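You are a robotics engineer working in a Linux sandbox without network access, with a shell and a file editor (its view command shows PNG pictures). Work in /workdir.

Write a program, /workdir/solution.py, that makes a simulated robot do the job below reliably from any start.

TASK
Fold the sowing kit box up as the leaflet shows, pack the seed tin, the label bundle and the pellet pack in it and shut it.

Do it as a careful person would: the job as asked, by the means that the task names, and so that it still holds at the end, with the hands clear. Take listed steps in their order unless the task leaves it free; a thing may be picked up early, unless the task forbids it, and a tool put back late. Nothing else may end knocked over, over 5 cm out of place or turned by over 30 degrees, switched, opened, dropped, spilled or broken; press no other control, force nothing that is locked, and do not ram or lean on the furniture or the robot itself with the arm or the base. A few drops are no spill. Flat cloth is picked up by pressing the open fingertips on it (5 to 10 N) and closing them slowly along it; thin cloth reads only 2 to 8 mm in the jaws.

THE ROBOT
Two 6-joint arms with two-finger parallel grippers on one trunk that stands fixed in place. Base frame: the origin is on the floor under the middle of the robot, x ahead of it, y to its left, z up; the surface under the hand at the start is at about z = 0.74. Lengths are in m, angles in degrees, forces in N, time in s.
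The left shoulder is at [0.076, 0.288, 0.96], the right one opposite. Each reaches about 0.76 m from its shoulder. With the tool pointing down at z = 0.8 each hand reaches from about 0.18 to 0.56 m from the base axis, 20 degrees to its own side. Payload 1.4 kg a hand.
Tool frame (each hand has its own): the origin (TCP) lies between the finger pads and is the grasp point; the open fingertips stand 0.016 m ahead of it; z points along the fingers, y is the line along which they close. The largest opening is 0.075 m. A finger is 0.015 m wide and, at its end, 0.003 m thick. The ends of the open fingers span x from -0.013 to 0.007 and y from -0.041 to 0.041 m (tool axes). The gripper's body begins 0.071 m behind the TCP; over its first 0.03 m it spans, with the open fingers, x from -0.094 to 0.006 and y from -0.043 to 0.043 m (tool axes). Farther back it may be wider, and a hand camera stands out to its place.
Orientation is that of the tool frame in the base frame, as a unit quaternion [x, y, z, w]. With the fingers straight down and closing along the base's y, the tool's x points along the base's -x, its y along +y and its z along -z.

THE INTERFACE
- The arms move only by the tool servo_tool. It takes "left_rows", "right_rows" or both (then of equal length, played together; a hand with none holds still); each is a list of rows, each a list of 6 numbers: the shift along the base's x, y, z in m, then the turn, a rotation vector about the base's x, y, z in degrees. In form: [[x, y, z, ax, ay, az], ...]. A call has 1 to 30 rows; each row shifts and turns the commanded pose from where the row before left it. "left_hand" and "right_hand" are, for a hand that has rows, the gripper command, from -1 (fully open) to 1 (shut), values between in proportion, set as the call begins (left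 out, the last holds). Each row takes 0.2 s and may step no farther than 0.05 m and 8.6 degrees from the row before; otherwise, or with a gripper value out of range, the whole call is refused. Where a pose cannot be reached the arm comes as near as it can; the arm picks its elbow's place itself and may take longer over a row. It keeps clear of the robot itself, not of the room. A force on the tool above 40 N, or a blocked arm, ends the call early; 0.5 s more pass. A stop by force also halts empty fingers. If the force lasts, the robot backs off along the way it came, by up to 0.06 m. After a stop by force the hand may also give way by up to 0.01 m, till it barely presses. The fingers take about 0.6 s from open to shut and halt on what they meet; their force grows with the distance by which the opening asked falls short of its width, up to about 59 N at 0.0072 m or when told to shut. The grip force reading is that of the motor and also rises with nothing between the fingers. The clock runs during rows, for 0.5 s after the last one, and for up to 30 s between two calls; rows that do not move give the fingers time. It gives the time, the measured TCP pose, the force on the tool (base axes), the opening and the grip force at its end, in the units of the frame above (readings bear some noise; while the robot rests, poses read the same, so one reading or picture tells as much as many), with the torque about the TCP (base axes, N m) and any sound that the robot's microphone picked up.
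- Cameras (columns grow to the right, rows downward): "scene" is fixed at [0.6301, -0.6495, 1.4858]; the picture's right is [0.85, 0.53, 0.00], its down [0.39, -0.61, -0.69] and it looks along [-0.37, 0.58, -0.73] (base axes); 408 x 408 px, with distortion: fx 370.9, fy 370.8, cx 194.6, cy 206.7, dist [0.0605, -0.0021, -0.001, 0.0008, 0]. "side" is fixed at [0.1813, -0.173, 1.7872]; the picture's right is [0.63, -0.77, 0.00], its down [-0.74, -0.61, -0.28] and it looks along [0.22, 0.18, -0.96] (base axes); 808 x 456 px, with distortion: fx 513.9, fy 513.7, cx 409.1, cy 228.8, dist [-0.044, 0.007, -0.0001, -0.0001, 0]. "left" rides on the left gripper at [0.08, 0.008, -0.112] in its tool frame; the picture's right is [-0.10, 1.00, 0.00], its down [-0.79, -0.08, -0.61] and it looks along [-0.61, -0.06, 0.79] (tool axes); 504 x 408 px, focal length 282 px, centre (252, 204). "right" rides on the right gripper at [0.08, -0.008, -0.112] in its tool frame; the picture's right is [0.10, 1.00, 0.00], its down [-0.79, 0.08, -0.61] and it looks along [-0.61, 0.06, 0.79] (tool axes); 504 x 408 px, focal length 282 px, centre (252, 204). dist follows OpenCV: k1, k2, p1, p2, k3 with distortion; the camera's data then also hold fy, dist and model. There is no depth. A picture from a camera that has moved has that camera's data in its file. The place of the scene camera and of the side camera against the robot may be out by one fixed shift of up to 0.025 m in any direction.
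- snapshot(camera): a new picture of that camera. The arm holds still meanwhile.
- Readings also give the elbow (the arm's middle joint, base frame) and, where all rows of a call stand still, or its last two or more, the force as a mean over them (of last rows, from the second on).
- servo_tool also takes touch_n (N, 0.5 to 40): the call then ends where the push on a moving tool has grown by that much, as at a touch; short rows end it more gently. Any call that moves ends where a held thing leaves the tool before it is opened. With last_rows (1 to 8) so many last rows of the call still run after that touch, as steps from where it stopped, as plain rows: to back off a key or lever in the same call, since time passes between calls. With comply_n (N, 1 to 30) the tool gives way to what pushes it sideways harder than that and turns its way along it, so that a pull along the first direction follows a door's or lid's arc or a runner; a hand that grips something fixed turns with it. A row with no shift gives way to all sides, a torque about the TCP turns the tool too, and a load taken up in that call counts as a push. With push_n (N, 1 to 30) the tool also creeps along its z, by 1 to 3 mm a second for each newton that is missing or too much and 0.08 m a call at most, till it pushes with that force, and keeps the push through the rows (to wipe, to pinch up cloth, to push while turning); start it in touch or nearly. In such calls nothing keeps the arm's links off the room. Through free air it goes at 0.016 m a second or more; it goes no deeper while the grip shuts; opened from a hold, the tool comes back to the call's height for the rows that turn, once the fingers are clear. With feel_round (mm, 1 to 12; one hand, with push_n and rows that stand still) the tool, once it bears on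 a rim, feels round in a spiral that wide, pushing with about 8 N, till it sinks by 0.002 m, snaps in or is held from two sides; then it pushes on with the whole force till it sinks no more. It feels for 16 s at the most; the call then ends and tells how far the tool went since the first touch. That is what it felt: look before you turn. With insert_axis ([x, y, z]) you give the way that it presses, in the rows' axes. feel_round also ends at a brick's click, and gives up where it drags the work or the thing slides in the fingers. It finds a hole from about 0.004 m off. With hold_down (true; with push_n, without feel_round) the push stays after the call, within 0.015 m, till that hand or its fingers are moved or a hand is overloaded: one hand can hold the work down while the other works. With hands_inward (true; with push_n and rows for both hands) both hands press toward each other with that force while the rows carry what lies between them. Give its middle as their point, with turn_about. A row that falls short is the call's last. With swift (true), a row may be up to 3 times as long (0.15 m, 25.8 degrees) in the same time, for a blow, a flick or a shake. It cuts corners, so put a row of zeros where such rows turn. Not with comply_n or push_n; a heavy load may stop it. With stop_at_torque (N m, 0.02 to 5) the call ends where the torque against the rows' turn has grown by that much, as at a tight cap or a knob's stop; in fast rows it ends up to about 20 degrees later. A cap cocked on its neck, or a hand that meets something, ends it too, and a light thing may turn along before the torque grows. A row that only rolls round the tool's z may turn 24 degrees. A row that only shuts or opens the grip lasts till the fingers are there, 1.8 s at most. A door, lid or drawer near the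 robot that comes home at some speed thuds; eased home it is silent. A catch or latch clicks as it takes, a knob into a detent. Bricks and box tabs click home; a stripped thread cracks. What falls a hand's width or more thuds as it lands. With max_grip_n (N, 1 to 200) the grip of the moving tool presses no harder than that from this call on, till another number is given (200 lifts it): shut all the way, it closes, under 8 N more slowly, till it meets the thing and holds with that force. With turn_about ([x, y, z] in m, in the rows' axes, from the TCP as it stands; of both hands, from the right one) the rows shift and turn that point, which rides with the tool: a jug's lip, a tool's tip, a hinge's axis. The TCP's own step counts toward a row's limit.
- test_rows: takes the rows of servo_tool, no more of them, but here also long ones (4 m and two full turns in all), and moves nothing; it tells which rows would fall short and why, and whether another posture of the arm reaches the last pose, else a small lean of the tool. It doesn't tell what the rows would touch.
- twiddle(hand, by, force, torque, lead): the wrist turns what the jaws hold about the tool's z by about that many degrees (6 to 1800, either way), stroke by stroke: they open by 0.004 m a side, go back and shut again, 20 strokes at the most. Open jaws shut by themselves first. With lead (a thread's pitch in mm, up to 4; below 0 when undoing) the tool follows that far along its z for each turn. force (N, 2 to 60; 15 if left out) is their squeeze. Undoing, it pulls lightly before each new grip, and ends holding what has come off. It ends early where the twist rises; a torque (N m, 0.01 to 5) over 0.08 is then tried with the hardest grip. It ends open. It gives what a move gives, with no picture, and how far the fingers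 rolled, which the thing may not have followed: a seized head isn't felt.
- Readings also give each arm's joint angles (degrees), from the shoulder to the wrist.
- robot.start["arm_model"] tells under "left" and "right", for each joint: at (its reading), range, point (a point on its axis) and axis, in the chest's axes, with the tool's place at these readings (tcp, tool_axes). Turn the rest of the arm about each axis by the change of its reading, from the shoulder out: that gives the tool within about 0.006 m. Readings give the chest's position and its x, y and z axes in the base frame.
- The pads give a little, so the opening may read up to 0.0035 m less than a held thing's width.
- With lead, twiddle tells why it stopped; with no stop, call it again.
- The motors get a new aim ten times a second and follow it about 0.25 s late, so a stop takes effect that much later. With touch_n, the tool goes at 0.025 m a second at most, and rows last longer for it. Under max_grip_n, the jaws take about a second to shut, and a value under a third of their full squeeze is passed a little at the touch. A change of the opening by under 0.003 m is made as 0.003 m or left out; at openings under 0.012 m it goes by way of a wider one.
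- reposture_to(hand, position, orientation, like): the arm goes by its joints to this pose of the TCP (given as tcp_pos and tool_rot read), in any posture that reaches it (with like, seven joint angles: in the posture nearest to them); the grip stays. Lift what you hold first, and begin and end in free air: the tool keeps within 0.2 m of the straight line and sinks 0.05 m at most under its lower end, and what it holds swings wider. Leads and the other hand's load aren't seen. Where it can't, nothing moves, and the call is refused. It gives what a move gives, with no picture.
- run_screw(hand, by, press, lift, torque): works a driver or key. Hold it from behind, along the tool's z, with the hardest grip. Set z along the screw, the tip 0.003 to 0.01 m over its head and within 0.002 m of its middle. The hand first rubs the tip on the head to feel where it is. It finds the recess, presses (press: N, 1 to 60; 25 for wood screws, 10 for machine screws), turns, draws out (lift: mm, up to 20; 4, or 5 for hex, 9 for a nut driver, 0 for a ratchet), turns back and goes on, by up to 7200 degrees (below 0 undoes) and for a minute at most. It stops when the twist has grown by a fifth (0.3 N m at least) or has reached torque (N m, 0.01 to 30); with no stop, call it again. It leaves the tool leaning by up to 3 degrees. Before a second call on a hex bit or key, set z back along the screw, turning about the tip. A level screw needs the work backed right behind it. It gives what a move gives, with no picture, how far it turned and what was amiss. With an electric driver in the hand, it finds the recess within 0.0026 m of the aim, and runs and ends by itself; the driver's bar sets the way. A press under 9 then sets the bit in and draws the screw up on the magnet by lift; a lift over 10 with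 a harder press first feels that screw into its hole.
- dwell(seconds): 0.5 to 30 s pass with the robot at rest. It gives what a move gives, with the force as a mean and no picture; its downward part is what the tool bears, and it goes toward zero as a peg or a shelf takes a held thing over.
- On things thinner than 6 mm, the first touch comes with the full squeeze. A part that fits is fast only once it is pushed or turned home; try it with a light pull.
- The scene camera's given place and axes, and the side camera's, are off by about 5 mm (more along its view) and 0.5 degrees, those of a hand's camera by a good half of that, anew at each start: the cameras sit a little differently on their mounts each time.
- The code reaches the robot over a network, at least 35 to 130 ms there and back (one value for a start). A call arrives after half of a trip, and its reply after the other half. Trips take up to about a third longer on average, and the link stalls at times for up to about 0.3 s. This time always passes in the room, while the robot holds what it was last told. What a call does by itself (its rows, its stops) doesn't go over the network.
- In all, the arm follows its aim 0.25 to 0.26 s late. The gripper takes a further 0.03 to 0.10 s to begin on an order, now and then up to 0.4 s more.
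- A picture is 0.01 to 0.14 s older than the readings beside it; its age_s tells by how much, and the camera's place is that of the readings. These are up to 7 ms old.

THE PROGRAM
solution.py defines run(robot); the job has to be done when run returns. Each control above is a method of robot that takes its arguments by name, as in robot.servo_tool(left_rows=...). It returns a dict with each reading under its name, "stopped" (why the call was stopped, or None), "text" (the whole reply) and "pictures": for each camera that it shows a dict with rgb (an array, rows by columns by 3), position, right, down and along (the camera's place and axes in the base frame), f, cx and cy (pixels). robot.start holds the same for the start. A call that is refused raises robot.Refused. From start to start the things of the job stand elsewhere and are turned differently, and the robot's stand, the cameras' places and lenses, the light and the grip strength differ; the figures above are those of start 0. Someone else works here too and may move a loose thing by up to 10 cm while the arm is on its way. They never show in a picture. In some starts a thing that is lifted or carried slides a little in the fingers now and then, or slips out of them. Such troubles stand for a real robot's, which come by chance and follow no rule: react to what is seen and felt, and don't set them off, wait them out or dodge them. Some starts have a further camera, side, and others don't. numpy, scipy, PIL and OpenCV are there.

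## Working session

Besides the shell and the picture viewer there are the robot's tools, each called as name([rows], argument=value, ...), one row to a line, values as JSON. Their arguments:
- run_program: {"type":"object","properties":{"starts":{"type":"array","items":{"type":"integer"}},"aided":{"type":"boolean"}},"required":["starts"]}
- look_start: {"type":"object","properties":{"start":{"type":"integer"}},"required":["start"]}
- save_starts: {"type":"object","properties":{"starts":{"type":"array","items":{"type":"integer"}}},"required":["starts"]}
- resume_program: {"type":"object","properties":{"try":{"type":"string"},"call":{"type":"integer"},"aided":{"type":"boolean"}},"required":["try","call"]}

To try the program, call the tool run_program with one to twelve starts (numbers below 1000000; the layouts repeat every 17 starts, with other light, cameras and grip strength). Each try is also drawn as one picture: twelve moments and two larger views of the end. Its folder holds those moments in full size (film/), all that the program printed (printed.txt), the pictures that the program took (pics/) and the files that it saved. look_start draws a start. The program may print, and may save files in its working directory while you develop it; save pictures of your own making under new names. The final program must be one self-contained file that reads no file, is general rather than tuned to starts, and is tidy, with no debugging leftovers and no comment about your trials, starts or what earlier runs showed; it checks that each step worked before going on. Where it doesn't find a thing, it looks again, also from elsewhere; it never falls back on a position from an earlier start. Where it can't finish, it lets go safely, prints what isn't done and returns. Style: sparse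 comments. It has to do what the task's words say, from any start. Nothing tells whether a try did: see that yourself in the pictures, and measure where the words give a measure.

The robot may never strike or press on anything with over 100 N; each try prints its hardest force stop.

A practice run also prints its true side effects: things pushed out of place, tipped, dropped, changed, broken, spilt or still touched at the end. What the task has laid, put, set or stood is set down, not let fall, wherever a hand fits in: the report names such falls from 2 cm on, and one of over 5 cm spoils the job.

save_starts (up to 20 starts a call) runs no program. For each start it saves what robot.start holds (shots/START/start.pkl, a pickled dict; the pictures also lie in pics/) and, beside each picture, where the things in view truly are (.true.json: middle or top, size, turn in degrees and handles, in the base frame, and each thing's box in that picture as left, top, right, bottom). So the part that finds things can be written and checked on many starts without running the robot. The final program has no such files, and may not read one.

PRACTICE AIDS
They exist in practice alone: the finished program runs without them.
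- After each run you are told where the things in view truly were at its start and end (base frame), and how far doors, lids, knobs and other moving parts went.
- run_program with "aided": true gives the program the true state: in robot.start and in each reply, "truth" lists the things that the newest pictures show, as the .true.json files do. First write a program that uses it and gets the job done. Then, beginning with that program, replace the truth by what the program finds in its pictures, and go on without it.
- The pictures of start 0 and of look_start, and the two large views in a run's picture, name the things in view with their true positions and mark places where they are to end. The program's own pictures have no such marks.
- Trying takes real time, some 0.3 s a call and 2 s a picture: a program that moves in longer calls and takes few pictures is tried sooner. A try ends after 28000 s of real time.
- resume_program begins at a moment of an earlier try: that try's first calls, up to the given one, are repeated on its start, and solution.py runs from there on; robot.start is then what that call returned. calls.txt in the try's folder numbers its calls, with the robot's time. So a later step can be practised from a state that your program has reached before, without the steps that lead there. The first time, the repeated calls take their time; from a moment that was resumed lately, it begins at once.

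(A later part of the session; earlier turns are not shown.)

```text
truly, parts that move: sowing kit box back wall turns from 90 (shut) to 0 (open) degrees: -0 at the start, -0.1 to 0.1 on the way, -0 at the end; sowing kit box left back ear turns from 90 (shut) to 0 (open) degrees: 0 at the start, 0 to 0.6 on the way, 0.5 at the end; sowing kit box left side turns from 90 (shut) to 0 (open) degrees: 0 at the start, 0 to 0.6 on the way, 0.6 at the end; sowing kit box left front ear turns from 90 (shut) to 0 (open) degrees: -0 at the start, -0 to 0.2 on the way, 0.2 at the end; sowing kit box lid turns from 90 (shut) to 0 (open) degrees: -0 at the start, -0.1 to 0.1 on the way, 0 at the end; sowing kit box left lid wing turns from 90 (shut) to 0 (open) degrees: 0 at the start, 0 to 0.7 on the way, 0.6 at the end; sowing kit box right back ear turns from 90 (shut) to 0 (open) degrees: 0 at the start, 0 to 0.3 on the way, 0.2 at the end; sowing kit box right side turns from 90 (shut) to 0 (open) degrees: -0 at the start, -0 to 0.4 on the way, 0.3 at the end

start 81: the program ran to its end; ended at 1930 s after 1043 calls; force stops 0; side effects: none; picture: runs/091_start81/film.png
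truly, at the start (base frame, m): sowing kit box middle [0.459, 0.148, 0.741], turned 18.0 degrees; seed tin middle [0.531, -0.086, 0.75], turned 12.0 degrees; sowing kit box inside top [0.459, 0.15, 0.743], turned 18.0 degrees; label bundle middle [0.753, -0.137, 0.749], turned -131.0 degrees; pellet pack middle [0.559, -0.287, 0.75], turned -12.0 degrees; sowing kit box left side middle [0.359, 0.115, 0.741], turned to 0.0 degrees (shut 90.0, open 0.0); sowing kit box left front ear middle [0.391, 0.018, 0.741], turned to -0.0 degrees (shut 90.0, open 0.0); sowing kit box left back ear middle [0.327, 0.21, 0.741], turned to 0.0 degrees (shut 90.0, open 0.0); sowing kit box front wall middle [0.491, 0.053, 0.741], turned to -0.0 degrees (shut 90.0, open 0.0); sowing kit box wall top middle [0.5, 0.027, 0.741], turned to -0.0 degrees (shut 90.0, open 0.0); sowing kit box back wall middle [0.427, 0.244, 0.741], turned to -0.0 degrees (shut 90.0, open 0.0); sowing kit box inner wall middle [0.508, 0.001, 0.741], turned to 0.0 degrees (shut 90.0, open 0.0); sowing kit box left lid wing middle [0.306, 0.307, 0.741], turned to 0.0 degrees (shut 90.0, open 0.0); sowing kit box right side middle [0.559, 0.182, 0.741], turned to -0.0 degrees (shut 90.0, open 0.0); sowing kit box lid middle [0.397, 0.335, 0.741], turned to -0.0 degrees (shut 90.0, open 0.0); sowing kit box right front ear middle [0.592, 0.085, 0.741], turned to -0.0 degrees (shut 90.0, open 0.0)
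truly, at the end (base frame, m): sowing kit box middle [0.414, -0.04, 0.741], turned 2.0 degrees; seed tin middle [0.376, -0.056, 0.753], turned 28.0 degrees; sowing kit box inside top [0.414, -0.038, 0.743], turned 2.0 degrees; label bundle middle [0.406, 0.009, 0.752], turned -176.0 degrees; pellet pack middle [0.435, -0.057, 0.753], turned 93.0 degrees; sowing kit box wall top middle [0.417, -0.113, 0.79], turned to 80.0 degrees (shut 90.0, open 0.0); sowing kit box left front ear middle [0.365, -0.115, 0.765], turned to 89.6 degrees (shut 90.0, open 0.0); sowing kit box front wall middle [0.417, -0.117, 0.766], turned to 89.5 degrees (shut 90.0, open 0.0); sowing kit box inner wall middle [0.417, -0.11, 0.767], turned to 99.0 degrees (shut 90.0, open 0.0); sowing kit box lid flap middle [0.417, -0.105, 0.763], turned to 84.9 degrees (shut 90.0, open 0.0); sowing kit box right front ear middle [0.469, -0.111, 0.765], turned to 89.6 degrees (shut 90.0, open 0.0); sowing kit box lid middle [0.414, -0.033, 0.786], turned to 94.9 degrees (shut 90.0, open 0.0); sowing kit box left side middle [0.333, -0.043, 0.766], turned to 91.2 degrees (shut 90.0, open 0.0); sowing kit box left lid wing middle [0.341, -0.038, 0.768], turned to 103.3 degrees (shut 90.0, open 0.0); sowing kit box back wall middle [0.411, 0.038, 0.766], turned to 87.8 degrees (shut 90.0, open 0.0); sowing kit box left back ear middle [0.357, 0.03, 0.765], turned to 92.4 degrees (shut 90.0, open 0.0)
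truly, parts that move: sowing kit box left side turns from 90 (shut) to 0 (open) degrees: 0 at the start, 0 to 155.1 on the way, 91.2 at the end; sowing kit box left front ear turns from 90 (shut) to 0 (open) degrees: -0 at the start, -52.6 to 153 on the way, 89.6 at the end; sowing kit box left back ear turns from 90 (shut) to 0 (open) degrees: 0 at the start, -53 to 161.5 on the way, 92.4 at the end; sowing kit box front wall turns from 90 (shut) to 0 (open) degrees: -0 at the start, -18.7 to 91.2 on the way, 89.5 at the end; sowing kit box wall top turns from 90 (shut) to 0 (open) degrees: -0 at the start, -0.6 to 97.8 on the way, 80 at the end; sowing kit box back wall turns from 90 (shut) to 0 (open) degrees: -0 at the start, -1.1 to 90.7 on the way, 87.8 at the end; sowing kit box inner wall turns from 90 (shut) to 0 (open) degrees: 0 at the start, 0 to 113.1 on the way, 99 at the end; sowing kit box left lid wing turns from 90 (shut) to 0 (open) degrees: 0 at the start, 0 to 172 on the way, 103.3 at the end

start 89: the program ran to its end; ended at 1632 s after 907 calls; force stops 0; side effects: none; picture: runs/091_start89/film.png
truly, at the start (base frame, m): sowing kit box middle [0.396, 0.126, 0.741], turned -4.0 degrees; seed tin middle [0.64, -0.06, 0.75], turned 154.0 degrees; sowing kit box inside top [0.396, 0.128, 0.743], turned -4.0 degrees; label bundle middle [0.54, -0.19, 0.749], turned 154.0 degrees; pellet pack middle [0.535, -0.094, 0.75], turned -54.0 degrees; sowing kit box left side middle [0.29, 0.133, 0.741], turned to -0.0 degrees (shut 90.0, open 0.0); sowing kit box left back ear middle [0.297, 0.233, 0.741], turned to 0.0 degrees (shut 90.0, open 0.0); sowing kit box back wall middle [0.402, 0.227, 0.741], turned to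 -0.0 degrees (shut 90.0, open 0.0); sowing kit box left front ear middle [0.283, 0.031, 0.741], turned to -0.0 degrees (shut 90.0, open 0.0); sowing kit box front wall middle [0.389, 0.026, 0.741], turned to -0.0 degrees (shut 90.0, open 0.0); sowing kit box left lid wing middle [0.314, 0.331, 0.741], turned to 0.0 degrees (shut 90.0, open 0.0); sowing kit box wall top middle [0.387, -0.002, 0.741], turned to -0.0 degrees (shut 90.0, open 0.0); sowing kit box lid middle [0.409, 0.322, 0.741], turned to 0.0 degrees (shut 90.0, open 0.0); sowing kit box right side middle [0.501, 0.119, 0.741], turned to -0.0 degrees (shut 90.0, open 0.0); sowing kit box inner wall middle [0.385, -0.029, 0.741], turned to 0.0 degrees (shut 90.0, open 0.0); sowing kit box right back ear middle [0.507, 0.219, 0.741], turned to 0.0 degrees (shut 90.0, open 0.0)
truly, at the end (base frame, m): sowing kit box middle [0.375, -0.041, 0.741], turned 0.0 degrees; seed tin middle [0.404, -0.062, 0.753], turned 123.0 degrees; sowing kit box inside top [0.375, -0.039, 0.743], turned 0.0 degrees; label bundle middle [0.345, -0.224, 0.749], turned 176.0 degrees; pellet pack middle [0.337, -0.299, 0.75], turned -90.0 degrees; sowing kit box lid flap middle [0.376, 0.195, 0.866], turned to 57.8 degrees (shut 90.0, open 0.0); sowing kit box left lid wing middle [0.303, 0.129, 0.824], turned to 103.1 degrees (shut 90.0, open 0.0); sowing kit box lid middle [0.375, 0.136, 0.807], turned to -1.0 degrees (shut 90.0, open 0.0); sowing kit box wall top middle [0.375, -0.114, 0.79], turned to 76.7 degrees (shut 90.0, open 0.0); sowing kit box right lid wing middle [0.448, 0.128, 0.824], turned to 103.2 degrees (shut 90.0, open 0.0); sowing kit box left front ear middle [0.323, -0.114, 0.765], turned to 89.6 degrees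 (shut 90.0, open 0.0); sowing kit box left side middle [0.294, -0.041, 0.766], turned to 91.5 degrees (shut 90.0, open 0.0); sowing kit box inner wall middle [0.375, -0.111, 0.767], turned to 102.2 degrees (shut 90.0, open 0.0); sowing kit box front wall middle [0.375, -0.118, 0.766], turned to 89.6 degrees (shut 90.0, open 0.0); sowing kit box right front ear middle [0.426, -0.114, 0.765], turned to 89.6 degrees (shut 90.0, open 0.0); sowing kit box left back ear middle [0.321, 0.029, 0.765], turned to 96.9 degrees (shut 90.0, open 0.0)
truly, parts that move: sowing kit box left side turns from 90 (shut) to 0 (open) degrees: -0 at the start, -0 to 161 on the way, 91.5 at the end; sowing kit box left back ear turns from 90 (shut) to 0 (open) degrees: 0 at the start, -78.9 to 162.6 on the way, 96.9 at the end; sowing kit box back wall turns from 90 (shut) to 0 (open) degrees: -0 at the start, -0.6 to 90.9 on the way, 34.1 at the end; sowing kit box left front ear turns from 90 (shut) to 0 (open) degrees: -0 at the start, -78.9 to 156.7 on the way, 89.6 at the end; sowing kit box front wall turns from 90 (shut) to 0 (open) degrees: -0 at the start, -2.7 to 90.6 on the way, 89.6 at the end; sowing kit box left lid wing turns from 90 (shut) to 0 (open) degrees: 0 at the start, 0 to 172 on the way, 103.1 at the end; sowing kit box wall top turns from 90 (shut) to 0 (open) degrees: -0 at the start, -0.5 to 96.9 on the way, 76.7 at the end; sowing kit box lid turns from 90 (shut) to 0 (open) degrees: 0 at the start, -1 to 13.7 on the way, -1 at the end

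start 94: the program ran to its end; ended at 1190 s after 660 calls; force stops 1, the hardest at 40 N; side effects: none; picture: runs/091_start94/film.png
truly, at the start (base frame, m): sowing kit box middle [0.43, 0.21, 0.742], turned -15.0 degrees; seed tin middle [0.527, -0.131, 0.75], turned -91.0 degrees; sowing kit box inside top [0.43, 0.211, 0.743], turned -15.0 degrees; label bundle middle [0.298, -0.073, 0.749], turned 77.0 degrees; pellet pack middle [0.44, -0.048, 0.75], turned 77.0 degrees; sowing kit box left front ear middle [0.302, 0.137, 0.742], turned to 0.0 degrees (shut 90.0, open 0.0); sowing kit box left side middle [0.327, 0.236, 0.742], turned to -0.0 degrees (shut 90.0, open 0.0); sowing kit box front wall middle [0.404, 0.112, 0.741], turned to 0.0 degrees (shut 90.0, open 0.0); sowing kit box wall top middle [0.398, 0.086, 0.741], turned to 0.0 degrees (shut 90.0, open 0.0); sowing kit box inner wall middle [0.391, 0.06, 0.741], turned to 0.0 degrees (shut 90.0, open 0.0); sowing kit box left back ear middle [0.353, 0.333, 0.742], turned to 0.0 degrees (shut 90.0, open 0.0); sowing kit box right front ear middle [0.506, 0.084, 0.742], turned to -0.0 degrees (shut 90.0, open 0.0); sowing kit box back wall middle [0.455, 0.307, 0.742], turned to -0.0 degrees (shut 90.0, open 0.0); sowing kit box right side middle [0.532, 0.183, 0.742], turned to -0.0 degrees (shut 90.0, open 0.0); sowing kit box left lid wing middle [0.388, 0.427, 0.741], turned to 0.0 degrees (shut 90.0, open 0.0); sowing kit box right back ear middle [0.557, 0.28, 0.742], turned to 0.0 degrees (shut 90.0, open 0.0)
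truly, at the end (base frame, m): sowing kit box middle [0.372, -0.039, 0.742], turned 4.0 degrees; seed tin middle [0.456, -0.297, 0.75], turned -89.0 degrees; sowing kit box inside top [0.372, -0.038, 0.743], turned 4.0 degrees; label bundle middle [0.337, -0.279, 0.749], turned 0.0 degrees; pellet pack middle [0.556, -0.315, 0.75], turned 90.0 degrees; sowing kit box left side middle [0.291, -0.045, 0.766], turned to 91.6 degrees (shut 90.0, open 0.0); sowing kit box left back ear middle [0.313, 0.026, 0.765], turned to 98.1 degrees (shut 90.0, open 0.0); sowing kit box lid flap middle [0.354, 0.247, 0.742], turned to 0.4 degrees (shut 90.0, open 0.0); sowing kit box wall top middle [0.377, -0.113, 0.79], turned to 79.8 degrees (shut 90.0, open 0.0); sowing kit box left lid wing middle [0.264, 0.153, 0.742], turned to 1.4 degrees (shut 90.0, open 0.0); sowing kit box left front ear middle [0.325, -0.116, 0.765], turned to 89.6 degrees (shut 90.0, open 0.0); sowing kit box inner wall middle [0.376, -0.109, 0.767], turned to 99.2 degrees (shut 90.0, open 0.0); sowing kit box front wall middle [0.377, -0.116, 0.766], turned to 89.5 degrees (shut 90.0, open 0.0); sowing kit box right back ear middle [0.422, 0.036, 0.766], turned to 91.9 degrees (shut 90.0, open 0.0); sowing kit box back wall middle [0.365, 0.061, 0.742], turned to -0.1 degrees (shut 90.0, open 0.0); sowing kit box lid middle [0.359, 0.156, 0.741], turned to 0.1 degrees (shut 90.0, open 0.0)
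truly, parts that move: sowing kit box left front ear turns from 90 (shut) to 0 (open) degrees: 0 at the start, -71.9 to 153.2 on the way, 89.6 at the end; sowing kit box left side turns from 90 (shut) to 0 (open) degrees: -0 at the start, -0 to 160.7 on the way, 91.6 at the end; sowing kit box front wall turns from 90 (shut) to 0 (open) degrees: 0 at the start, -0.4 to 91.7 on the way, 89.5 at the end; sowing kit box wall top turns from 90 (shut) to 0 (open) degrees: 0 at the start, -0.6 to 97.6 on the way, 79.8 at the end; sowing kit box inner wall turns from 90 (shut) to 0 (open) degrees: 0 at the start, 0 to 110.6 on the way, 99.2 at the end; sowing kit box left back ear turns from 90 (shut) to 0 (open) degrees: 0 at the start, -72.3 to 163.9 on the way, 98.1 at the end; sowing kit box right front ear turns from 90 (shut) to 0 (open) degrees: -0 at the start, -40.5 to 153.7 on the way, 89.6 at the end; sowing kit box back wall turns from 90 (shut) to 0 (open) degrees: -0 at the start, -1.3 to 3.5 on the way, -0.1 at the end

start 84: the program ran to its end; ended at 1442 s after 803 calls; force stops 1, the hardest at 40 N; side effects: none; picture: runs/091_start84/film.png
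truly, at the start (base frame, m): sowing kit box middle [0.342, 0.128, 0.741], turned 167.0 degrees; seed tin middle [0.546, -0.12, 0.75], turned -90.0 degrees; sowing kit box inside top [0.342, 0.126, 0.743], turned 167.0 degrees; label bundle middle [0.344, -0.275, 0.749], turned 112.0 degrees; pellet pack middle [0.564, -0.232, 0.75], turned 14.0 degrees; sowing kit box lid flap middle [0.277, -0.152, 0.741], turned to 0.0 degrees (shut 90.0, open 0.0); sowing kit box left lid wing middle [0.39, -0.088, 0.741], turned to 0.0 degrees (shut 90.0, open 0.0); sowing kit box lid middle [0.298, -0.063, 0.741], turned to 0.0 degrees (shut 90.0, open 0.0); sowing kit box right back ear middle [0.217, 0.054, 0.741], turned to 0.0 degrees (shut 90.0, open 0.0); sowing kit box back wall middle [0.319, 0.03, 0.741], turned to -0.0 degrees (shut 90.0, open 0.0); sowing kit box right side middle [0.239, 0.152, 0.741], turned to -0.0 degrees (shut 90.0, open 0.0); sowing kit box right lid wing middle [0.204, -0.045, 0.741], turned to 0.0 degrees (shut 90.0, open 0.0); sowing kit box left back ear middle [0.422, 0.007, 0.741], turned to 0.0 degrees (shut 90.0, open 0.0); sowing kit box right front ear middle [0.263, 0.252, 0.741], turned to -0.0 degrees (shut 90.0, open 0.0); sowing kit box left side middle [0.445, 0.104, 0.741], turned to -0.0 degrees (shut 90.0, open 0.0); sowing kit box front wall middle [0.365, 0.226, 0.741], turned to -0.0 degrees (shut 90.0, open 0.0)
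truly, at the end (base frame, m): sowing kit box middle [0.374, 0.072, 0.741], turned -178.0 degrees; seed tin middle [0.457, -0.336, 0.75], turned -118.0 degrees; sowing kit box inside top [0.374, 0.07, 0.743], turned -178.0 degrees; label bundle middle [0.339, -0.319, 0.749], turned 180.0 degrees; pellet pack middle [0.354, -0.396, 0.75], turned 0.0 degrees; sowing kit box lid flap middle [0.384, -0.206, 0.758], turned to 56.9 degrees (shut 90.0, open 0.0); sowing kit box right lid wing middle [0.308, -0.13, 0.759], turned to 103.3 degrees (shut 90.0, open 0.0); sowing kit box right side middle [0.293, 0.069, 0.766], turned to 91.5 degrees (shut 90.0, open 0.0); sowing kit box right back ear middle [0.323, -0.001, 0.765], turned to 95.1 degrees (shut 90.0, open 0.0); sowing kit box wall top middle [0.371, 0.145, 0.79], turned to 80.0 degrees (shut 90.0, open 0.0); sowing kit box right front ear middle [0.32, 0.143, 0.765], turned to 89.6 degrees (shut 90.0, open 0.0); sowing kit box inner wall middle [0.371, 0.141, 0.767], turned to 99.0 degrees (shut 90.0, open 0.0); sowing kit box left back ear middle [0.431, 0.005, 0.765], turned to 99.8 degrees (shut 90.0, open 0.0); sowing kit box front wall middle [0.371, 0.149, 0.766], turned to 89.5 degrees (shut 90.0, open 0.0); sowing kit box lid middle [0.381, -0.124, 0.742], turned to -0.1 degrees (shut 90.0, open 0.0); sowing kit box left side middle [0.455, 0.075, 0.766], turned to 91.5 degrees (shut 90.0, open 0.0)
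truly, parts that move: sowing kit box lid flap turns from 90 (shut) to 0 (open) degrees: 0 at the start, 0 to 123.4 on the way, 56.9 at the end; sowing kit box left lid wing turns from 90 (shut) to 0 (open) degrees: 0 at the start, 0 to 172 on the way, 103.2 at the end; sowing kit box lid turns from 90 (shut) to 0 (open) degrees: 0 at the start, -0.2 to 5 on the way, -0.1 at the end; sowing kit box right back ear turns from 90 (shut) to 0 (open) degrees: 0 at the start, -78.8 to 159.5 on the way, 95.1 at the end; sowing kit box back wall turns from 90 (shut) to 0 (open) degrees: -0 at the start, -0.7 to 4.6 on the way, 0.1 at the end; sowing kit box right side turns from 90 (shut) to 0 (open) degrees: -0 at the start, -0 to 162.6 on the way, 91.5 at the end; sowing kit box right lid wing turns from 90 (shut) to 0 (open) degrees: 0 at the start, 0 to 172 on the way, 103.3 at the end; sowing kit box left back ear turns from 90 (shut) to 0 (open) degrees: 0 at the start, -76.9 to 167.1 on the way, 99.8 at the end

start 85: the program ran to its end; ended at 1547 s after 854 calls; force stops 0; side effects: none; picture: runs/091_start85/film.png
truly, at the start (base frame, m): sowing kit box middle [0.406, 0.093, 0.741], turned 16.0 degrees; seed tin middle [0.613, -0.158, 0.75], turned 118.0 degrees; sowing kit box inside top [0.406, 0.094, 0.743], turned 16.0 degrees; label bundle middle [0.431, -0.2, 0.749], turned -17.0 degrees; pellet pack middle [0.342, -0.332, 0.75], turned -178.0 degrees; sowing kit box left side middle [0.305, 0.063, 0.741], turned to -0.0 degrees (shut 90.0, open 0.0); sowing kit box left front ear middle [0.334, -0.036, 0.741], turned to -0.0 degrees (shut 90.0, open 0.0); sowing kit box left back ear middle [0.277, 0.159, 0.741], turned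 to 0.0 degrees (shut 90.0, open 0.0); sowing kit box front wall middle [0.435, -0.004, 0.741], turned to -0.0 degrees (shut 90.0, open 0.0); sowing kit box back wall middle [0.378, 0.189, 0.741], turned to -0.0 degrees (shut 90.0, open 0.0); sowing kit box wall top middle [0.442, -0.03, 0.741], turned to -0.0 degrees (shut 90.0, open 0.0); sowing kit box inner wall middle [0.45, -0.056, 0.741], turned to 0.0 degrees (shut 90.0, open 0.0); sowing kit box left lid wing middle [0.258, 0.257, 0.741], turned to 0.0 degrees (shut 90.0, open 0.0); sowing kit box right side middle [0.508, 0.122, 0.741], turned to -0.0 degrees (shut 90.0, open 0.0); sowing kit box lid middle [0.351, 0.281, 0.741], turned to 0.0 degrees (shut 90.0, open 0.0); sowing kit box right front ear middle [0.536, 0.024, 0.741], turned to -0.0 degrees (shut 90.0, open 0.0)
truly, at the end (base frame, m): sowing kit box middle [0.383, -0.061, 0.741], turned 1.0 degrees; seed tin middle [0.411, -0.079, 0.753], turned 100.0 degrees; sowing kit box inside top [0.383, -0.06, 0.743], turned 1.0 degrees; label bundle middle [0.375, -0.03, 0.752], turned 1.0 degrees; pellet pack middle [0.353, -0.081, 0.753], turned -89.0 degrees; sowing kit box wall top middle [0.384, -0.135, 0.79], turned to 78.3 degrees (shut 90.0, open 0.0); sowing kit box front wall middle [0.384, -0.138, 0.766], turned to 89.5 degrees (shut 90.0, open 0.0); sowing kit box left front ear middle [0.332, -0.135, 0.765], turned to 89.6 degrees (shut 90.0, open 0.0); sowing kit box inner wall middle [0.384, -0.131, 0.767], turned to 100.6 degrees (shut 90.0, open 0.0); sowing kit box lid flap middle [0.384, -0.127, 0.763], turned to 84.8 degrees (shut 90.0, open 0.0); sowing kit box right front ear middle [0.435, -0.134, 0.765], turned to 89.6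 degrees (shut 90.0, open 0.0); sowing kit box lid middle [0.383, -0.055, 0.786], turned to 94.9 degrees (shut 90.0, open 0.0); sowing kit box left side middle [0.302, -0.062, 0.766], turned to 91.5 degrees (shut 90.0, open 0.0); sowing kit box left lid wing middle [0.309, -0.058, 0.768], turned to 100.9 degrees (shut 90.0, open 0.0); leaflet middle [0.672, 0.172, 0.873], turned -79.0 degrees; sowing kit box right side middle [0.464, -0.061, 0.766], turned to 91.5 degrees (shut 90.0, open 0.0)
truly, parts that move: sowing kit box left side turns from 90 (shut) to 0 (open) degrees: -0 at the start, -0 to 161.3 on the way, 91.5 at the end; sowing kit box left front ear turns from 90 (shut) to 0 (open) degrees: -0 at the start, -74.1 to 157.4 on the way, 89.6 at the end; sowing kit box left back ear turns from 90 (shut) to 0 (open) degrees: 0 at the start, -74.5 to 159.9 on the way, 91.7 at the end; sowing kit box front wall turns from 90 (shut) to 0 (open) degrees: -0 at the start, -4.6 to 90.7 on the way, 89.5 at the end; sowing kit box back wall turns from 90 (shut) to 0 (open) degrees: -0 at the start, -1.3 to 90.8 on the way, 87.7 at the end; sowing kit box wall top turns from 90 (shut) to 0 (open) degrees: -0 at the start, -0.6 to 94.6 on the way, 78.3 at the end; sowing kit box inner wall turns from 90 (shut) to 0 (open) degrees: 0 at the start, 0 to 112 on the way, 100.6 at the end; sowing kit box left lid wing turns from 90 (shut) to 0 (open) degrees: 0 at the start, 0 to 171.3 on the way, 100.9 at the end

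start 90: the program ran to its end; ended at 1599 s after 895 calls; force stops 0; side effects: none; picture: runs/091_start90/film.png
truly, at the start (base frame, m): sowing kit box middle [0.418, 0.25, 0.741], turned -11.0 degrees; seed tin middle [0.501, -0.011, 0.75], turned 158.0 degrees; sowing kit box inside top [0.418, 0.252, 0.743], turned -11.0 degrees; label bundle middle [0.571, -0.135, 0.749], turned -155.0 degrees; pellet pack middle [0.341, -0.144, 0.75], turned 63.0 degrees; sowing kit box left side middle [0.314, 0.27, 0.741], turned to -0.0 degrees (shut 90.0, open 0.0); sowing kit box left front ear middle [0.295, 0.169, 0.741], turned to -0.0 degrees (shut 90.0, open 0.0); sowing kit box front wall middle [0.399, 0.151, 0.741], turned to -0.0 degrees (shut 90.0, open 0.0); sowing kit box wall top middle [0.394, 0.124, 0.741], turned to -0.0 degrees (shut 90.0, open 0.0); sowing kit box left back ear middle [0.333, 0.368, 0.741], turned to 0.0 degrees (shut 90.0, open 0.0); sowing kit box inner wall middle [0.389, 0.098, 0.741], turned to 0.0 degrees (shut 90.0, open 0.0); sowing kit box back wall middle [0.436, 0.349, 0.741], turned to -0.0 degrees (shut 90.0, open 0.0); sowing kit box right side middle [0.521, 0.23, 0.741], turned to -0.0 degrees (shut 90.0, open 0.0); sowing kit box right front ear middle [0.502, 0.13, 0.741], turned to -0.0 degrees (shut 90.0, open 0.0); sowing kit box left lid wing middle [0.361, 0.463, 0.741], turned to 0.0 degrees (shut 90.0, open 0.0); sowing kit box right back ear middle [0.54, 0.329, 0.741], turned to 0.0 degrees (shut 90.0, open 0.0)
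truly, at the end (base frame, m): sowing kit box middle [0.385, -0.044, 0.741], turned 1.0 degrees; seed tin middle [0.352, -0.062, 0.753], turned 158.0 degrees; sowing kit box inside top [0.385, -0.042, 0.743], turned 1.0 degrees; label bundle middle [0.382, -0.009, 0.752], turned -179.0 degrees; pellet pack middle [0.41, -0.062, 0.753], turned 91.0 degrees; sowing kit box wall top middle [0.386, -0.118, 0.79], turned to 79.8 degrees (shut 90.0, open 0.0); sowing kit box front wall middle [0.386, -0.121, 0.766], turned to 89.5 degrees (shut 90.0, open 0.0); sowing kit box left front ear middle [0.334, -0.118, 0.765], turned to 89.6 degrees (shut 90.0, open 0.0); sowing kit box inner wall middle [0.386, -0.114, 0.767], turned to 99.2 degrees (shut 90.0, open 0.0); sowing kit box lid flap middle [0.386, -0.109, 0.763], turned to 84.7 degrees (shut 90.0, open 0.0); sowing kit box right front ear middle [0.438, -0.117, 0.766], turned to 89.6 degrees (shut 90.0, open 0.0); sowing kit box lid middle [0.385, -0.037, 0.786], turned to 95.0 degrees (shut 90.0, open 0.0); sowing kit box left side middle [0.304, -0.045, 0.766], turned to 91.5 degrees (shut 90.0, open 0.0); sowing kit box left lid wing middle [0.312, -0.04, 0.768], turned to 103.1 degrees (shut 90.0, open 0.0); leaflet middle [0.701, 0.201, 0.873], turned -85.0 degrees; sowing kit box back wall middle [0.383, 0.034, 0.766], turned to 87.6 degrees (shut 90.0, open 0.0)
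truly, parts that move: sowing kit box left side turns from 90 (shut) to 0 (open) degrees: -0 at the start, -0 to 161.8 on the way, 91.5 at the end; sowing kit box left front ear turns from 90 (shut) to 0 (open) degrees: -0 at the start, -75.8 to 154.6 on the way, 89.6 at the end; sowing kit box front wall turns from 90 (shut) to 0 (open) degrees: -0 at the start, -0.6 to 90.7 on the way, 89.5 at the end; sowing kit box wall top turns from 90 (shut) to 0 (open) degrees: -0 at the start, -0.6 to 97.6 on the way, 79.8 at the end; sowing kit box left back ear turns from 90 (shut) to 0 (open) degrees: 0 at the start, -76.3 to 157 on the way, 89.5 at the end; sowing kit box inner wall turns from 90 (shut) to 0 (open) degrees: 0 at the start, 0 to 110.5 on the way, 99.2 at the end; sowing kit box back wall turns from 90 (shut) to 0 (open) degrees: -0 at the start, -1.4 to 90.7 on the way, 87.6 at the end; sowing kit box right side turns from 90 (shut) to 0 (open) degrees: -0 at the start, -0 to 151.3 on the way, 89.8 at the end

start 96: the program ran to its end; ended at 1811 s after 997 calls; force stops 1, the hardest at 40 N; side effects: none; picture: runs/091_start96/film.png
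truly, at the start (base frame, m): sowing kit box middle [0.496, 0.133, 0.741], turned 13.0 degrees; seed tin middle [0.539, -0.292, 0.75], turned -161.0 degrees; sowing kit box inside top [0.496, 0.135, 0.743], turned 13.0 degrees; label bundle middle [0.597, -0.148, 0.749], turned 162.0 degrees; pellet pack middle [0.469, -0.144, 0.75], turned -174.0 degrees; sowing kit box left side middle [0.394, 0.109, 0.741], turned to -0.0 degrees (shut 90.0, open 0.0); sowing kit box left back ear middle [0.371, 0.207, 0.741], turned to 0.0 degrees (shut 90.0, open 0.0); sowing kit box left front ear middle [0.417, 0.01, 0.741], turned to -0.0 degrees (shut 90.0, open 0.0); sowing kit box back wall middle [0.474, 0.232, 0.741], turned to -0.0 degrees (shut 90.0, open 0.0); sowing kit box left lid wing middle [0.358, 0.306, 0.741], turned to 0.0 degrees (shut 90.0, open 0.0); sowing kit box front wall middle [0.519, 0.035, 0.741], turned to -0.0 degrees (shut 90.0, open 0.0); sowing kit box wall top middle [0.526, 0.009, 0.741], turned to -0.0 degrees (shut 90.0, open 0.0); sowing kit box inner wall middle [0.532, -0.018, 0.741], turned to 0.0 degrees (shut 90.0, open 0.0); sowing kit box lid middle [0.452, 0.325, 0.741], turned to 0.0 degrees (shut 90.0, open 0.0); sowing kit box right side middle [0.599, 0.157, 0.741], turned to -0.0 degrees (shut 90.0, open 0.0); sowing kit box right back ear middle [0.576, 0.255, 0.741], turned to 0.0 degrees (shut 90.0, open 0.0)
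truly, at the end (base frame, m): sowing kit box middle [0.428, -0.015, 0.741], turned 4.0 degrees; seed tin middle [0.395, -0.034, 0.753], turned 165.0 degrees; sowing kit box inside top [0.428, -0.013, 0.743], turned 4.0 degrees; label bundle middle [0.421, 0.023, 0.752], turned -177.0 degrees; pellet pack middle [0.456, -0.03, 0.753], turned -87.0 degrees; sowing kit box wall top middle [0.433, -0.088, 0.79], turned to 79.4 degrees (shut 90.0, open 0.0); sowing kit box left front ear middle [0.381, -0.091, 0.766], turned to 89.6 degrees (shut 90.0, open 0.0); sowing kit box front wall middle [0.433, -0.091, 0.766], turned to 89.5 degrees (shut 90.0, open 0.0); sowing kit box inner wall middle [0.433, -0.084, 0.767], turned to 99.6 degrees (shut 90.0, open 0.0); sowing kit box lid flap middle [0.433, -0.08, 0.763], turned to 84.7 degrees (shut 90.0, open 0.0); sowing kit box right front ear middle [0.485, -0.085, 0.766], turned to 89.6 degrees (shut 90.0, open 0.0); sowing kit box back wall middle [0.424, 0.063, 0.766], turned to 87.6 degrees (shut 90.0, open 0.0); sowing kit box left back ear middle [0.37, 0.055, 0.766], turned to 89.4 degrees (shut 90.0, open 0.0); sowing kit box right back ear middle [0.479, 0.062, 0.766], turned to 89.5 degrees (shut 90.0, open 0.0); sowing kit box left side middle [0.347, -0.02, 0.766], turned to 89.8 degrees (shut 90.0, open 0.0); sowing kit box left lid wing middle [0.355, -0.014, 0.768], turned to 103.0 degrees (shut 90.0, open 0.0)
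truly, parts that move: sowing kit box left side turns from 90 (shut) to 0 (open) degrees: -0 at the start, -0 to 152.7 on the way, 89.8 at the end; sowing kit box left back ear turns from 90 (shut) to 0 (open) degrees: 0 at the start, -44.9 to 156.7 on the way, 89.4 at the end; sowing kit box left front ear turns from 90 (shut) to 0 (open) degrees: -0 at the start, -44.4 to 153.8 on the way, 89.6 at the end; sowing kit box back wall turns from 90 (shut) to 0 (open) degrees: -0 at the start, -0.7 to 90.8 on the way, 87.6 at the end; sowing kit box left lid wing turns from 90 (shut) to 0 (open) degrees: 0 at the start, 0 to 172 on the way, 103 at the end; sowing kit box front wall turns from 90 (shut) to 0 (open) degrees: -0 at the start, -0.7 to 90.8 on the way, 89.5 at the end; sowing kit box wall top turns from 90 (shut) to 0 (open) degrees: -0 at the start, -0.6 to 97.2 on the way, 79.4 at the end; sowing kit box inner wall turns from 90 (shut) to 0 (open) degrees: 0 at the start, 0 to 110.6 on the way, 99.6 at the end

start 99: the program ran to its end; ended at 2086 s after 1103 calls; force stops 0; side effects: none; picture: runs/091_start99/film.png
truly, at the start (base frame, m): sowing kit box middle [0.335, 0.244, 0.741], turned 11.0 degrees; seed tin middle [0.469, 0.04, 0.75], turned 39.0 degrees; sowing kit box inside top [0.335, 0.245, 0.743], turned 11.0 degrees; label bundle middle [0.56, 0.085, 0.749], turned 89.0 degrees; pellet pack middle [0.301, -0.016, 0.75], turned 167.0 degrees; sowing kit box left side middle [0.231, 0.223, 0.741], turned to -0.0 degrees (shut 90.0, open 0.0); sowing kit box back wall middle [0.316, 0.342, 0.741], turned to -0.0 degrees (shut 90.0, open 0.0); sowing kit box left back ear middle [0.212, 0.322, 0.741], turned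 to 0.0 degrees (shut 90.0, open 0.0); sowing kit box front wall middle [0.355, 0.145, 0.741], turned to -0.0 degrees (shut 90.0, open 0.0); sowing kit box right side middle [0.439, 0.264, 0.741], turned to -0.0 degrees (shut 90.0, open 0.0); sowing kit box left front ear middle [0.251, 0.123, 0.741], turned to -0.0 degrees (shut 90.0, open 0.0); sowing kit box inner wall middle [0.365, 0.091, 0.741], turned to 0.0 degrees (shut 90.0, open 0.0); sowing kit box wall top middle [0.36, 0.118, 0.741], turned to -0.0 degrees (shut 90.0, open 0.0); sowing kit box right back ear middle [0.419, 0.362, 0.741], turned to 0.0 degrees (shut 90.0, open 0.0); sowing kit box lid middle [0.297, 0.436, 0.741], turned to 0.0 degrees (shut 90.0, open 0.0); sowing kit box right front ear middle [0.458, 0.163, 0.741], turned to -0.0 degrees (shut 90.0, open 0.0)
truly, at the end (base frame, m): sowing kit box middle [0.38, -0.034, 0.741], turned 2.0 degrees; seed tin middle [0.412, -0.044, 0.753], turned 45.0 degrees; label bundle middle [0.38, 0.015, 0.752], turned 180.0 degrees; pellet pack middle [0.352, -0.054, 0.753], turned -88.0 degrees; sowing kit box wall top middle [0.382, -0.108, 0.79], turned to 79.5 degrees (shut 90.0, open 0.0); sowing kit box front wall middle [0.382, -0.111, 0.766], turned to 89.5 degrees (shut 90.0, open 0.0); sowing kit box left front ear middle [0.33, -0.109, 0.765], turned to 89.6 degrees (shut 90.0, open 0.0); sowing kit box inner wall middle [0.382, -0.104, 0.767], turned to 99.5 degrees (shut 90.0, open 0.0); sowing kit box lid flap middle [0.381, -0.1, 0.766], turned to 86.0 degrees (shut 90.0, open 0.0); sowing kit box right front ear middle [0.433, -0.106, 0.765], turned to 89.6 degrees (shut 90.0, open 0.0); sowing kit box back wall middle [0.377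, 0.043, 0.766], turned to 87.8 degrees (shut 90.0, open 0.0); sowing kit box left back ear middle [0.323, 0.035, 0.765], turned to 94.2 degrees (shut 90.0, open 0.0); sowing kit box lid middle [0.379, -0.028, 0.787], turned to 93.8 degrees (shut 90.0, open 0.0); sowing kit box left side middle [0.299, -0.037, 0.766], turned to 91.5 degrees (shut 90.0, open 0.0); sowing kit box left lid wing middle [0.307, -0.032, 0.77], turned to 103.1 degrees (shut 90.0, open 0.0); leaflet middle [0.748, 0.29, 0.873], turned -96.0 degrees
truly, parts that move: sowing kit box left side turns from 90 (shut) to 0 (open) degrees: -0 at the start, -0 to 161.6 on the way, 91.5 at the end; sowing kit box back wall turns from 90 (shut) to 0 (open) degrees: -0 at the start, -1.5 to 91 on the way, 87.8 at the end; sowing kit box left back ear turns from 90 (shut) to 0 (open) degrees: 0 at the start, -75.4 to 165.3 on the way, 94.2 at the end; sowing kit box front wall turns from 90 (shut) to 0 (open) degrees: -0 at the start, -2 to 90.6 on the way, 89.5 at the end; sowing kit box right side turns from 90 (shut) to 0 (open) degrees: -0 at the start, -0 to 160 on the way, 91.5 at the end; sowing kit box left front ear turns from 90 (shut) to 0 (open) degrees: -0 at the start, -74.9 to 157.6 on the way, 89.6 at the end; sowing kit box inner wall turns from 90 (shut) to 0 (open) degrees: 0 at the start, 0 to 110.7 on the way, 99.5 at the end; sowing kit box wall top turns from 90 (shut) to 0 (open) degrees: -0 at the start, -0.7 to 96.8 on the way, 79.5 at the end

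start 106: the program ran to its end; ended at 1506 s after 849 calls; force stops 0; side effects: none; picture: runs/091_start106/film.png
truly, at the start (base frame, m): sowing kit box middle [0.396, 0.126, 0.741], turned -4.0 degrees; seed tin middle [0.64, -0.06, 0.75], turned 154.0 degrees; sowing kit box inside top [0.396, 0.128, 0.743], turned -4.0 degrees; label bundle middle [0.54, -0.19, 0.749], turned 154.0 degrees; pellet pack middle [0.535, -0.094, 0.75], turned -54.0 degrees; sowing kit box left side middle [0.29, 0.133, 0.741], turned to -0.0 degrees (shut 90.0, open 0.0); sowing kit box left back ear middle [0.297, 0.233, 0.741], turned to 0.0 degrees (shut 90.0, open 0.0); sowing kit box left front ear middle [0.283, 0.031, 0.741], turned to -0.0 degrees (shut 90.0, open 0.0); sowing kit box inner wall middle [0.385, -0.029, 0.741], turned to 0.0 degrees (shut 90.0, open 0.0); sowing kit box front wall middle [0.389, 0.025, 0.741], turned to -0.0 degrees (shut 90.0, open 0.0); sowing kit box back wall middle [0.402, 0.227, 0.741], turned to -0.0 degrees (shut 90.0, open 0.0); sowing kit box wall top middle [0.387, -0.002, 0.741], turned to -0.0 degrees (shut 90.0, open 0.0); sowing kit box right side middle [0.501, 0.119, 0.741], turned to -0.0 degrees (shut 90.0, open 0.0); sowing kit box left lid wing middle [0.314, 0.331, 0.741], turned to 0.0 degrees (shut 90.0, open 0.0); sowing kit box lid middle [0.409, 0.322, 0.741], turned to 0.0 degrees (shut 90.0, open 0.0); sowing kit box right back ear middle [0.507, 0.219, 0.741], turned to 0.0 degrees (shut 90.0, open 0.0)
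truly, at the end (base frame, m): sowing kit box middle [0.362, -0.048, 0.741], turned 0.0 degrees; seed tin middle [0.402, -0.067, 0.753], turned 123.0 degrees; sowing kit box inside top [0.362, -0.046, 0.743], turned 0.0 degrees; label bundle middle [0.354, -0.004, 0.752], turned 179.0 degrees; pellet pack middle [0.334, -0.066, 0.753], turned -90.0 degrees; sowing kit box wall top middle [0.362, -0.122, 0.79], turned to 79.3 degrees (shut 90.0, open 0.0); sowing kit box front wall middle [0.362, -0.125, 0.766], turned to 89.5 degrees (shut 90.0, open 0.0); sowing kit box inner wall middle [0.362, -0.118, 0.767], turned to 99.7 degrees (shut 90.0, open 0.0); sowing kit box right front ear middle [0.413, -0.122, 0.765], turned to 89.6 degrees (shut 90.0, open 0.0); sowing kit box left front ear middle [0.31, -0.121, 0.765], turned to 89.6 degrees (shut 90.0, open 0.0); sowing kit box lid flap middle [0.362, -0.113, 0.763], turned to 85.2 degrees (shut 90.0, open 0.0); sowing kit box lid middle [0.362, -0.041, 0.786], turned to 94.6 degrees (shut 90.0, open 0.0); sowing kit box right side middle [0.443, -0.049, 0.766], turned to 91.5 degrees (shut 90.0, open 0.0); sowing kit box right lid wing middle [0.435, -0.044, 0.768], turned to 103.2 degrees (shut 90.0, open 0.0); sowing kit box left side middle [0.281, -0.047, 0.766], turned to 91.5 degrees (shut 90.0, open 0.0); sowing kit box left lid wing middle [0.29, -0.043, 0.768], turned to 103.2 degrees (shut 90.0, open 0.0)
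truly, parts that move: sowing kit box left side turns from 90 (shut) to 0 (open) degrees: -0 at the start, -0 to 160.9 on the way, 91.5 at the end; sowing kit box left back ear turns from 90 (shut) to 0 (open) degrees: 0 at the start, -78.9 to 159.4 on the way, 95.4 at the end; sowing kit box left front ear turns from 90 (shut) to 0 (open) degrees: -0 at the start, -78.9 to 158.8 on the way, 89.6 at the end; sowing kit box inner wall turns from 90 (shut) to 0 (open) degrees: 0 at the start, 0 to 113.1 on the way, 99.7 at the end; sowing kit box front wall turns from 90 (shut) to 0 (open) degrees: -0 at the start, -3.4 to 90.6 on the way, 89.5 at the end; sowing kit box back wall turns from 90 (shut) to 0 (open) degrees: -0 at the start, -0.7 to 91 on the way, 88 at the end; sowing kit box wall top turns from 90 (shut) to 0 (open) degrees: -0 at the start, -0.7 to 97.3 on the way, 79.3 at the end; sowing kit box right side turns from 90 (shut) to 0 (open) degrees: -0 at the start, -0 to 162.6 on the way, 91.5 at the end
```

```bash
cd /workdir && cat sx ss seg; for s in 72 69 89 94 84; do echo "=== $s"; grep -E "STEP|TROUBLE|REACH|Stop|Error|STOP" runs/091_start$s/out.txt | tail -14 | cut -c1-160; cat runs/091_start$s/printed.txt | tail -3; done
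```

```text
#!/bin/bash
# only the retries and troubles of the given runs
for r in "$@"; do for d in /workdir/runs/$r*; do echo "=== $(basename $d)"; awk '/^(LOOK|SURVEY|CALIBRATE|SEARCH)/{split($2,a,"#");n=a[2]} /^STEP/{ if ($NF>1 && $0!~/slide/) printf "%s@%s; ", substr($0,6), n } /^(REACH|TROUBLE|FAILED|CRASH|STOPPED|DONE)|surprise/{printf "<%s> ", substr($0,1,70)} END{print ""}' $d/out.txt | sed 's/the //g'; done; done
#!/bin/bash
# short logs of the given runs
for r in "$@"; do for d in /workdir/runs/$r*; do echo "=== $(basename $d)"; grep -E '^[^# ]|^  [a-z]|stopped|CRASH|Error|File' $d/out.txt | cut -c1-${W:-190}; done; done
#!/bin/bash
# seg RUN FROM TO : full log between two call numbers
./oe $1 | awk -v a=$2 -v b=$3 '{ if (match($0,/^#[0-9]+/)) n=substr($0,2,RLENGTH-1)+0; if (n>=a && n<=b) print }' | cut -c1-${W:-230}
=== 72
STEP slide the box within reach 1
STEP slide the box within reach 2
STEP measure the blank 1
STEP lift the left side 1
TROUBLE stopped in row 4 (right hand): the force on the tool passed its limit at 40 N (the readings are from after the stop); the commanded pose is now the meas
STEP lift the left side 2
TROUBLE stopped in row 4 (right hand): the force on the tool passed its limit at 40 N (the readings are from after the stop); the commanded pose is now the meas
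STEP lift the left side 3
TROUBLE stopped in row 4 (left hand): the force on the tool passed its limit at 40 N (the readings are from after the stop); the commanded pose is now the measu
STEP lift the left side 4
REACH the left side ends at the edge of the table
STEP lift the left side 5
STEP lift the left side 6
STOPPED
=== 69
STEP put the pellet pack aside 1
STEP slide the box within reach 1
STEP put the label bundle aside 1
STEP slide the box within reach 2
STEP measure the blank 1
STEP lift the left side 1
STEP lift the left side 2
STEP lift the left side 3
REACH no way to reach the left side
STEP lift the left side 4
STEP lift the left side 5
STEP lift the left side 6
REACH no way to reach the left side
STOPPED
=== 89
STEP pack the seed tin 1
STEP pack the label bundle 1
STEP slide the box within reach 4
STEP pack the label bundle 2
TROUBLE the label bundle is not in the jaws
STEP pack the label bundle 3
TROUBLE the label bundle is not in the jaws
STEP pack the label bundle 4
TROUBLE the label bundle is not in the jaws
STEP pack the label bundle 5
TROUBLE the label bundle is not in the jaws
STEP slide the box within reach 5
STEP pack the label bundle 6
STOPPED
=== 94
STEP turn the right back ear in 1
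STEP fold the front wall up 1
STEP push the left side upright 1
STEP push the right side upright 1
STEP roll the front wall over the ears 1
STEP lift the left lid wing 1
STEP lift the left lid wing 2
STEP slide the box within reach 4
STEP lift the left lid wing 3
STEP lift the left lid wing 4
STEP lift the left lid wing 5
STEP lift the left lid wing 6
TROUBLE stopped in row 4 (left hand): the force on the tool passed its limit at 40 N (the readings are from after the stop); the commanded pose is now the measu
STOPPED
=== 84
TROUBLE stopped in row 5 (right hand): the force on the tool passed its limit at 40 N (the readings are from after the stop); the commanded pose is now the meas
STEP lift the left lid wing 2
STEP lift the right lid wing 1
STEP lift the lid flap 1
STEP fold the left lid wing in 1
STEP fold the right lid wing in 1
STEP fold the lid flap in 1
STEP lift the lid 1
STEP lift the lid 2
STEP lift the lid 3
STEP lift the lid 4
STEP lift the lid 5
STEP lift the lid 6
STOPPED
```

```bash
cd /workdir && for s in 72 69; do ./ss 091_start$s | sed -n '/measure the blank/,$p' | cut -c1-170; done
```

```text
STEP measure the blank 1
agreement 531144
CALIBRATE #122 t253 cpu1.2 box 414 -31 0.1 err 1.0 -0.2 0.0  ed tin[3 0] bundle[8 0]0 t pack[3 -3]0
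  rig [-0.1 0.1 0.2 2.5 2.4 2.6 10.8 -3.5 -2.3 0.2 -0.6 0.6 -2.1 0.2 0.1 -0.2 0.0] [-0.1 0.5 -0.1 4.3 1.0 -1.2 17.3 -4.5 -2.9 0.0 -0.5 2.6 -0.8 0.5 0.3 0.2 0.0]
STEP lift the left side 1
lift left side right 1 14 42 [-78.5 -0.0 3.0]
  askew 0.1
#128 R[-105 5 5] w55 f[0 0 -0]  box 405 -30 0.9 stopped in row 4 (right hand): the force on the tool passed its limit at 40 N (the readings are from after the stop); the
TROUBLE stopped in row 4 (right hand): the force on the tool passed its limit at 40 N (the readings are from after the stop); the commanded pose is now the measured one
LOOK #136 t279 cpu0.9 box 406 -30 0.6 err 0.6 -0.2 -0.3  bundle[8 0]0
STEP lift the left side 2
lift left side right 1 14 42 [-78.5 -0.0 3.0]
  askew 0.5
#145 R[-106 3 5] w44 f[-0 -0 -2] LS=1 LBE=1 box 403 -28 0.0 stopped in row 4 (right hand): the force on the tool passed its limit at 40 N (the readings are from after the
TROUBLE stopped in row 4 (right hand): the force on the tool passed its limit at 40 N (the readings are from after the stop); the commanded pose is now the measured one
LOOK #153 t311 cpu1.1 box 404 -29 0.1 err 1.1 -0.6 0.1  bundle[8 0]0
STEP lift the left side 3
lift left side left -1 -14 42 [-78.5 30.0 3.0]
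  askew -0.1
#159 L[-104 26 5] w48 f[0 1 1]  box 401 -29 0.2 stopped in row 4 (left hand): the force on the tool passed its limit at 40 N (the readings are from after the stop); the
TROUBLE stopped in row 4 (left hand): the force on the tool passed its limit at 40 N (the readings are from after the stop); the commanded pose is now the measured one
LOOK #167 t340 cpu1.0 box 402 -29 0.5 err 1.0 -0.1 0.4  bundle[8 0]0
STEP lift the left side 4
REACH the left side ends at the edge of the table
shift 71.1 [14 -11 -1] left [-2 251 3] [-0.00 -0.00 1.00] right [-2 -154 3] [-0.00 -0.00 1.00]
LOOK #188 t372 cpu0.7 box 419 -40 -0.2 err 2.5 -0.7 -0.1  bundle[8 0]0
STEP lift the left side 5
lift left side right 1 14 42 [-78.5 30.0 3.0]
  askew 0.6
  closed 46.2 12 asked 43.8
  shut 45.6 9 askew 0.3
  rolled 0.0 40
LOOK #205 t405 cpu1.0 box 409 -40 -0.3 err 0.3 -0.9 -0.3 LS=0(+2) bundle[8 0]0
STEP lift the left side 6
lift left side left -1 -14 42 [-78.5 30.0 3.0]
  askew 0.2
  closed 49.9 15 asked 43.8
  shut 48.1 13 askew 0.3
  rolled 0.0 42
LOOK #222 t440 cpu0.7 box 395 -38 -0.6 err 1.8 -0.4 0.3  bundle[8 0]0
STOPPED
STEP measure the blank 1
agreement 521267
CALIBRATE #124 t262 cpu1.2 box 387 -45 2.2 err -0.9 -1.7 0.1  ed tin[1 1] bundle[-6 2]0 t pack[6 -2]0
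  rig [-0.0 0.8 -0.3 2.4 0.7 1.0 8.5 -0.5 1.0 0.2 -0.4 0.8 1.9 -1.5 0.1 0.1 0.0] [-0.2 0.1 -0.3 -2.0 1.6 0.6 -10.6 -3.9 -1.7 0.0 -0.5 2.0 -0.7 0.7 -0.1 0.1 -0.1]
STEP lift the left side 1
lift left side left -1 -7 42 [-78.5 30.0 3.0]
  askew 0.8
  closed 44.6 4 asked 43.8
  shut 41.9 10 askew 0.5
  rolled 0.0 38
LOOK #139 t294 cpu1.0 box 377 -45 2.2 err -0.5 -2.3 0.1  bundle[-6 2]0 t pack[6 -2]0
STEP lift the left side 2
lift left side left -1 -7 42 [-78.5 30.0 3.0]
  askew 1.0
  closed 45.5 9 asked 43.8
  shut 40.9 7 askew 0.3
  rolled 0.0 10
LOOK #154 t327 cpu1.1 box 364 -45 2.4 err -2.0 -1.1 0.3 LS=0(+3) bundle[-6 2]0 t pack[6 -2]0
STEP lift the left side 3
REACH no way to reach the left side
shift 71.1 [21 5 -2] left [-4 249 3] [-0.00 -0.00 1.00] right [-2 -156 3] [-0.00 -0.00 1.00]
LOOK #171 t356 cpu0.8 box 389 -40 -0.3 err -0.3 -2.3 -0.2 LS=0(+3) bundle[-6 2]0 t pack[6 -2]0
STEP lift the left side 4
lift left side left -1 -14 42 [-78.5 0.0 3.0]
  askew 1.3
  askew 0.2
  closed 44.6 2 asked 43.7
  shut 30.7 6 askew -0.7
  rolled 23.1 8
LOOK #187 t388 cpu0.8 box 381 -41 -1.0 err -0.6 -1.4 0.0 LS=-0(+2) bundle[-6 2]0 t pack[6 -2]0
STEP lift the left side 5
lift left side right 1 7 42 [-78.5 -30.0 3.0]
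  askew 0.4
  closed 46.2 10 asked 43.8
  shut 44.6 14 askew 0.2
  rolled 7.3 0
LOOK #204 t424 cpu0.9 box 375 -43 -2.1 err -0.7 -2.3 -0.1 LS=0(+3) bundle[-6 2]0 t pack[6 -2]0
STEP lift the left side 6
REACH no way to reach the left side
shift 71.1 [10 3 2] left [-0 250 3] [-0.00 -0.00 1.00] right [-2 -155 3] [-0.00 -0.00 1.00]
LOOK #221 t451 cpu0.5 box 385 -39 0.0 err -0.1 -1.6 0.0 LS=1(+3) bundle[-6 2]0 t pack[6 -2]0
STOPPED
```

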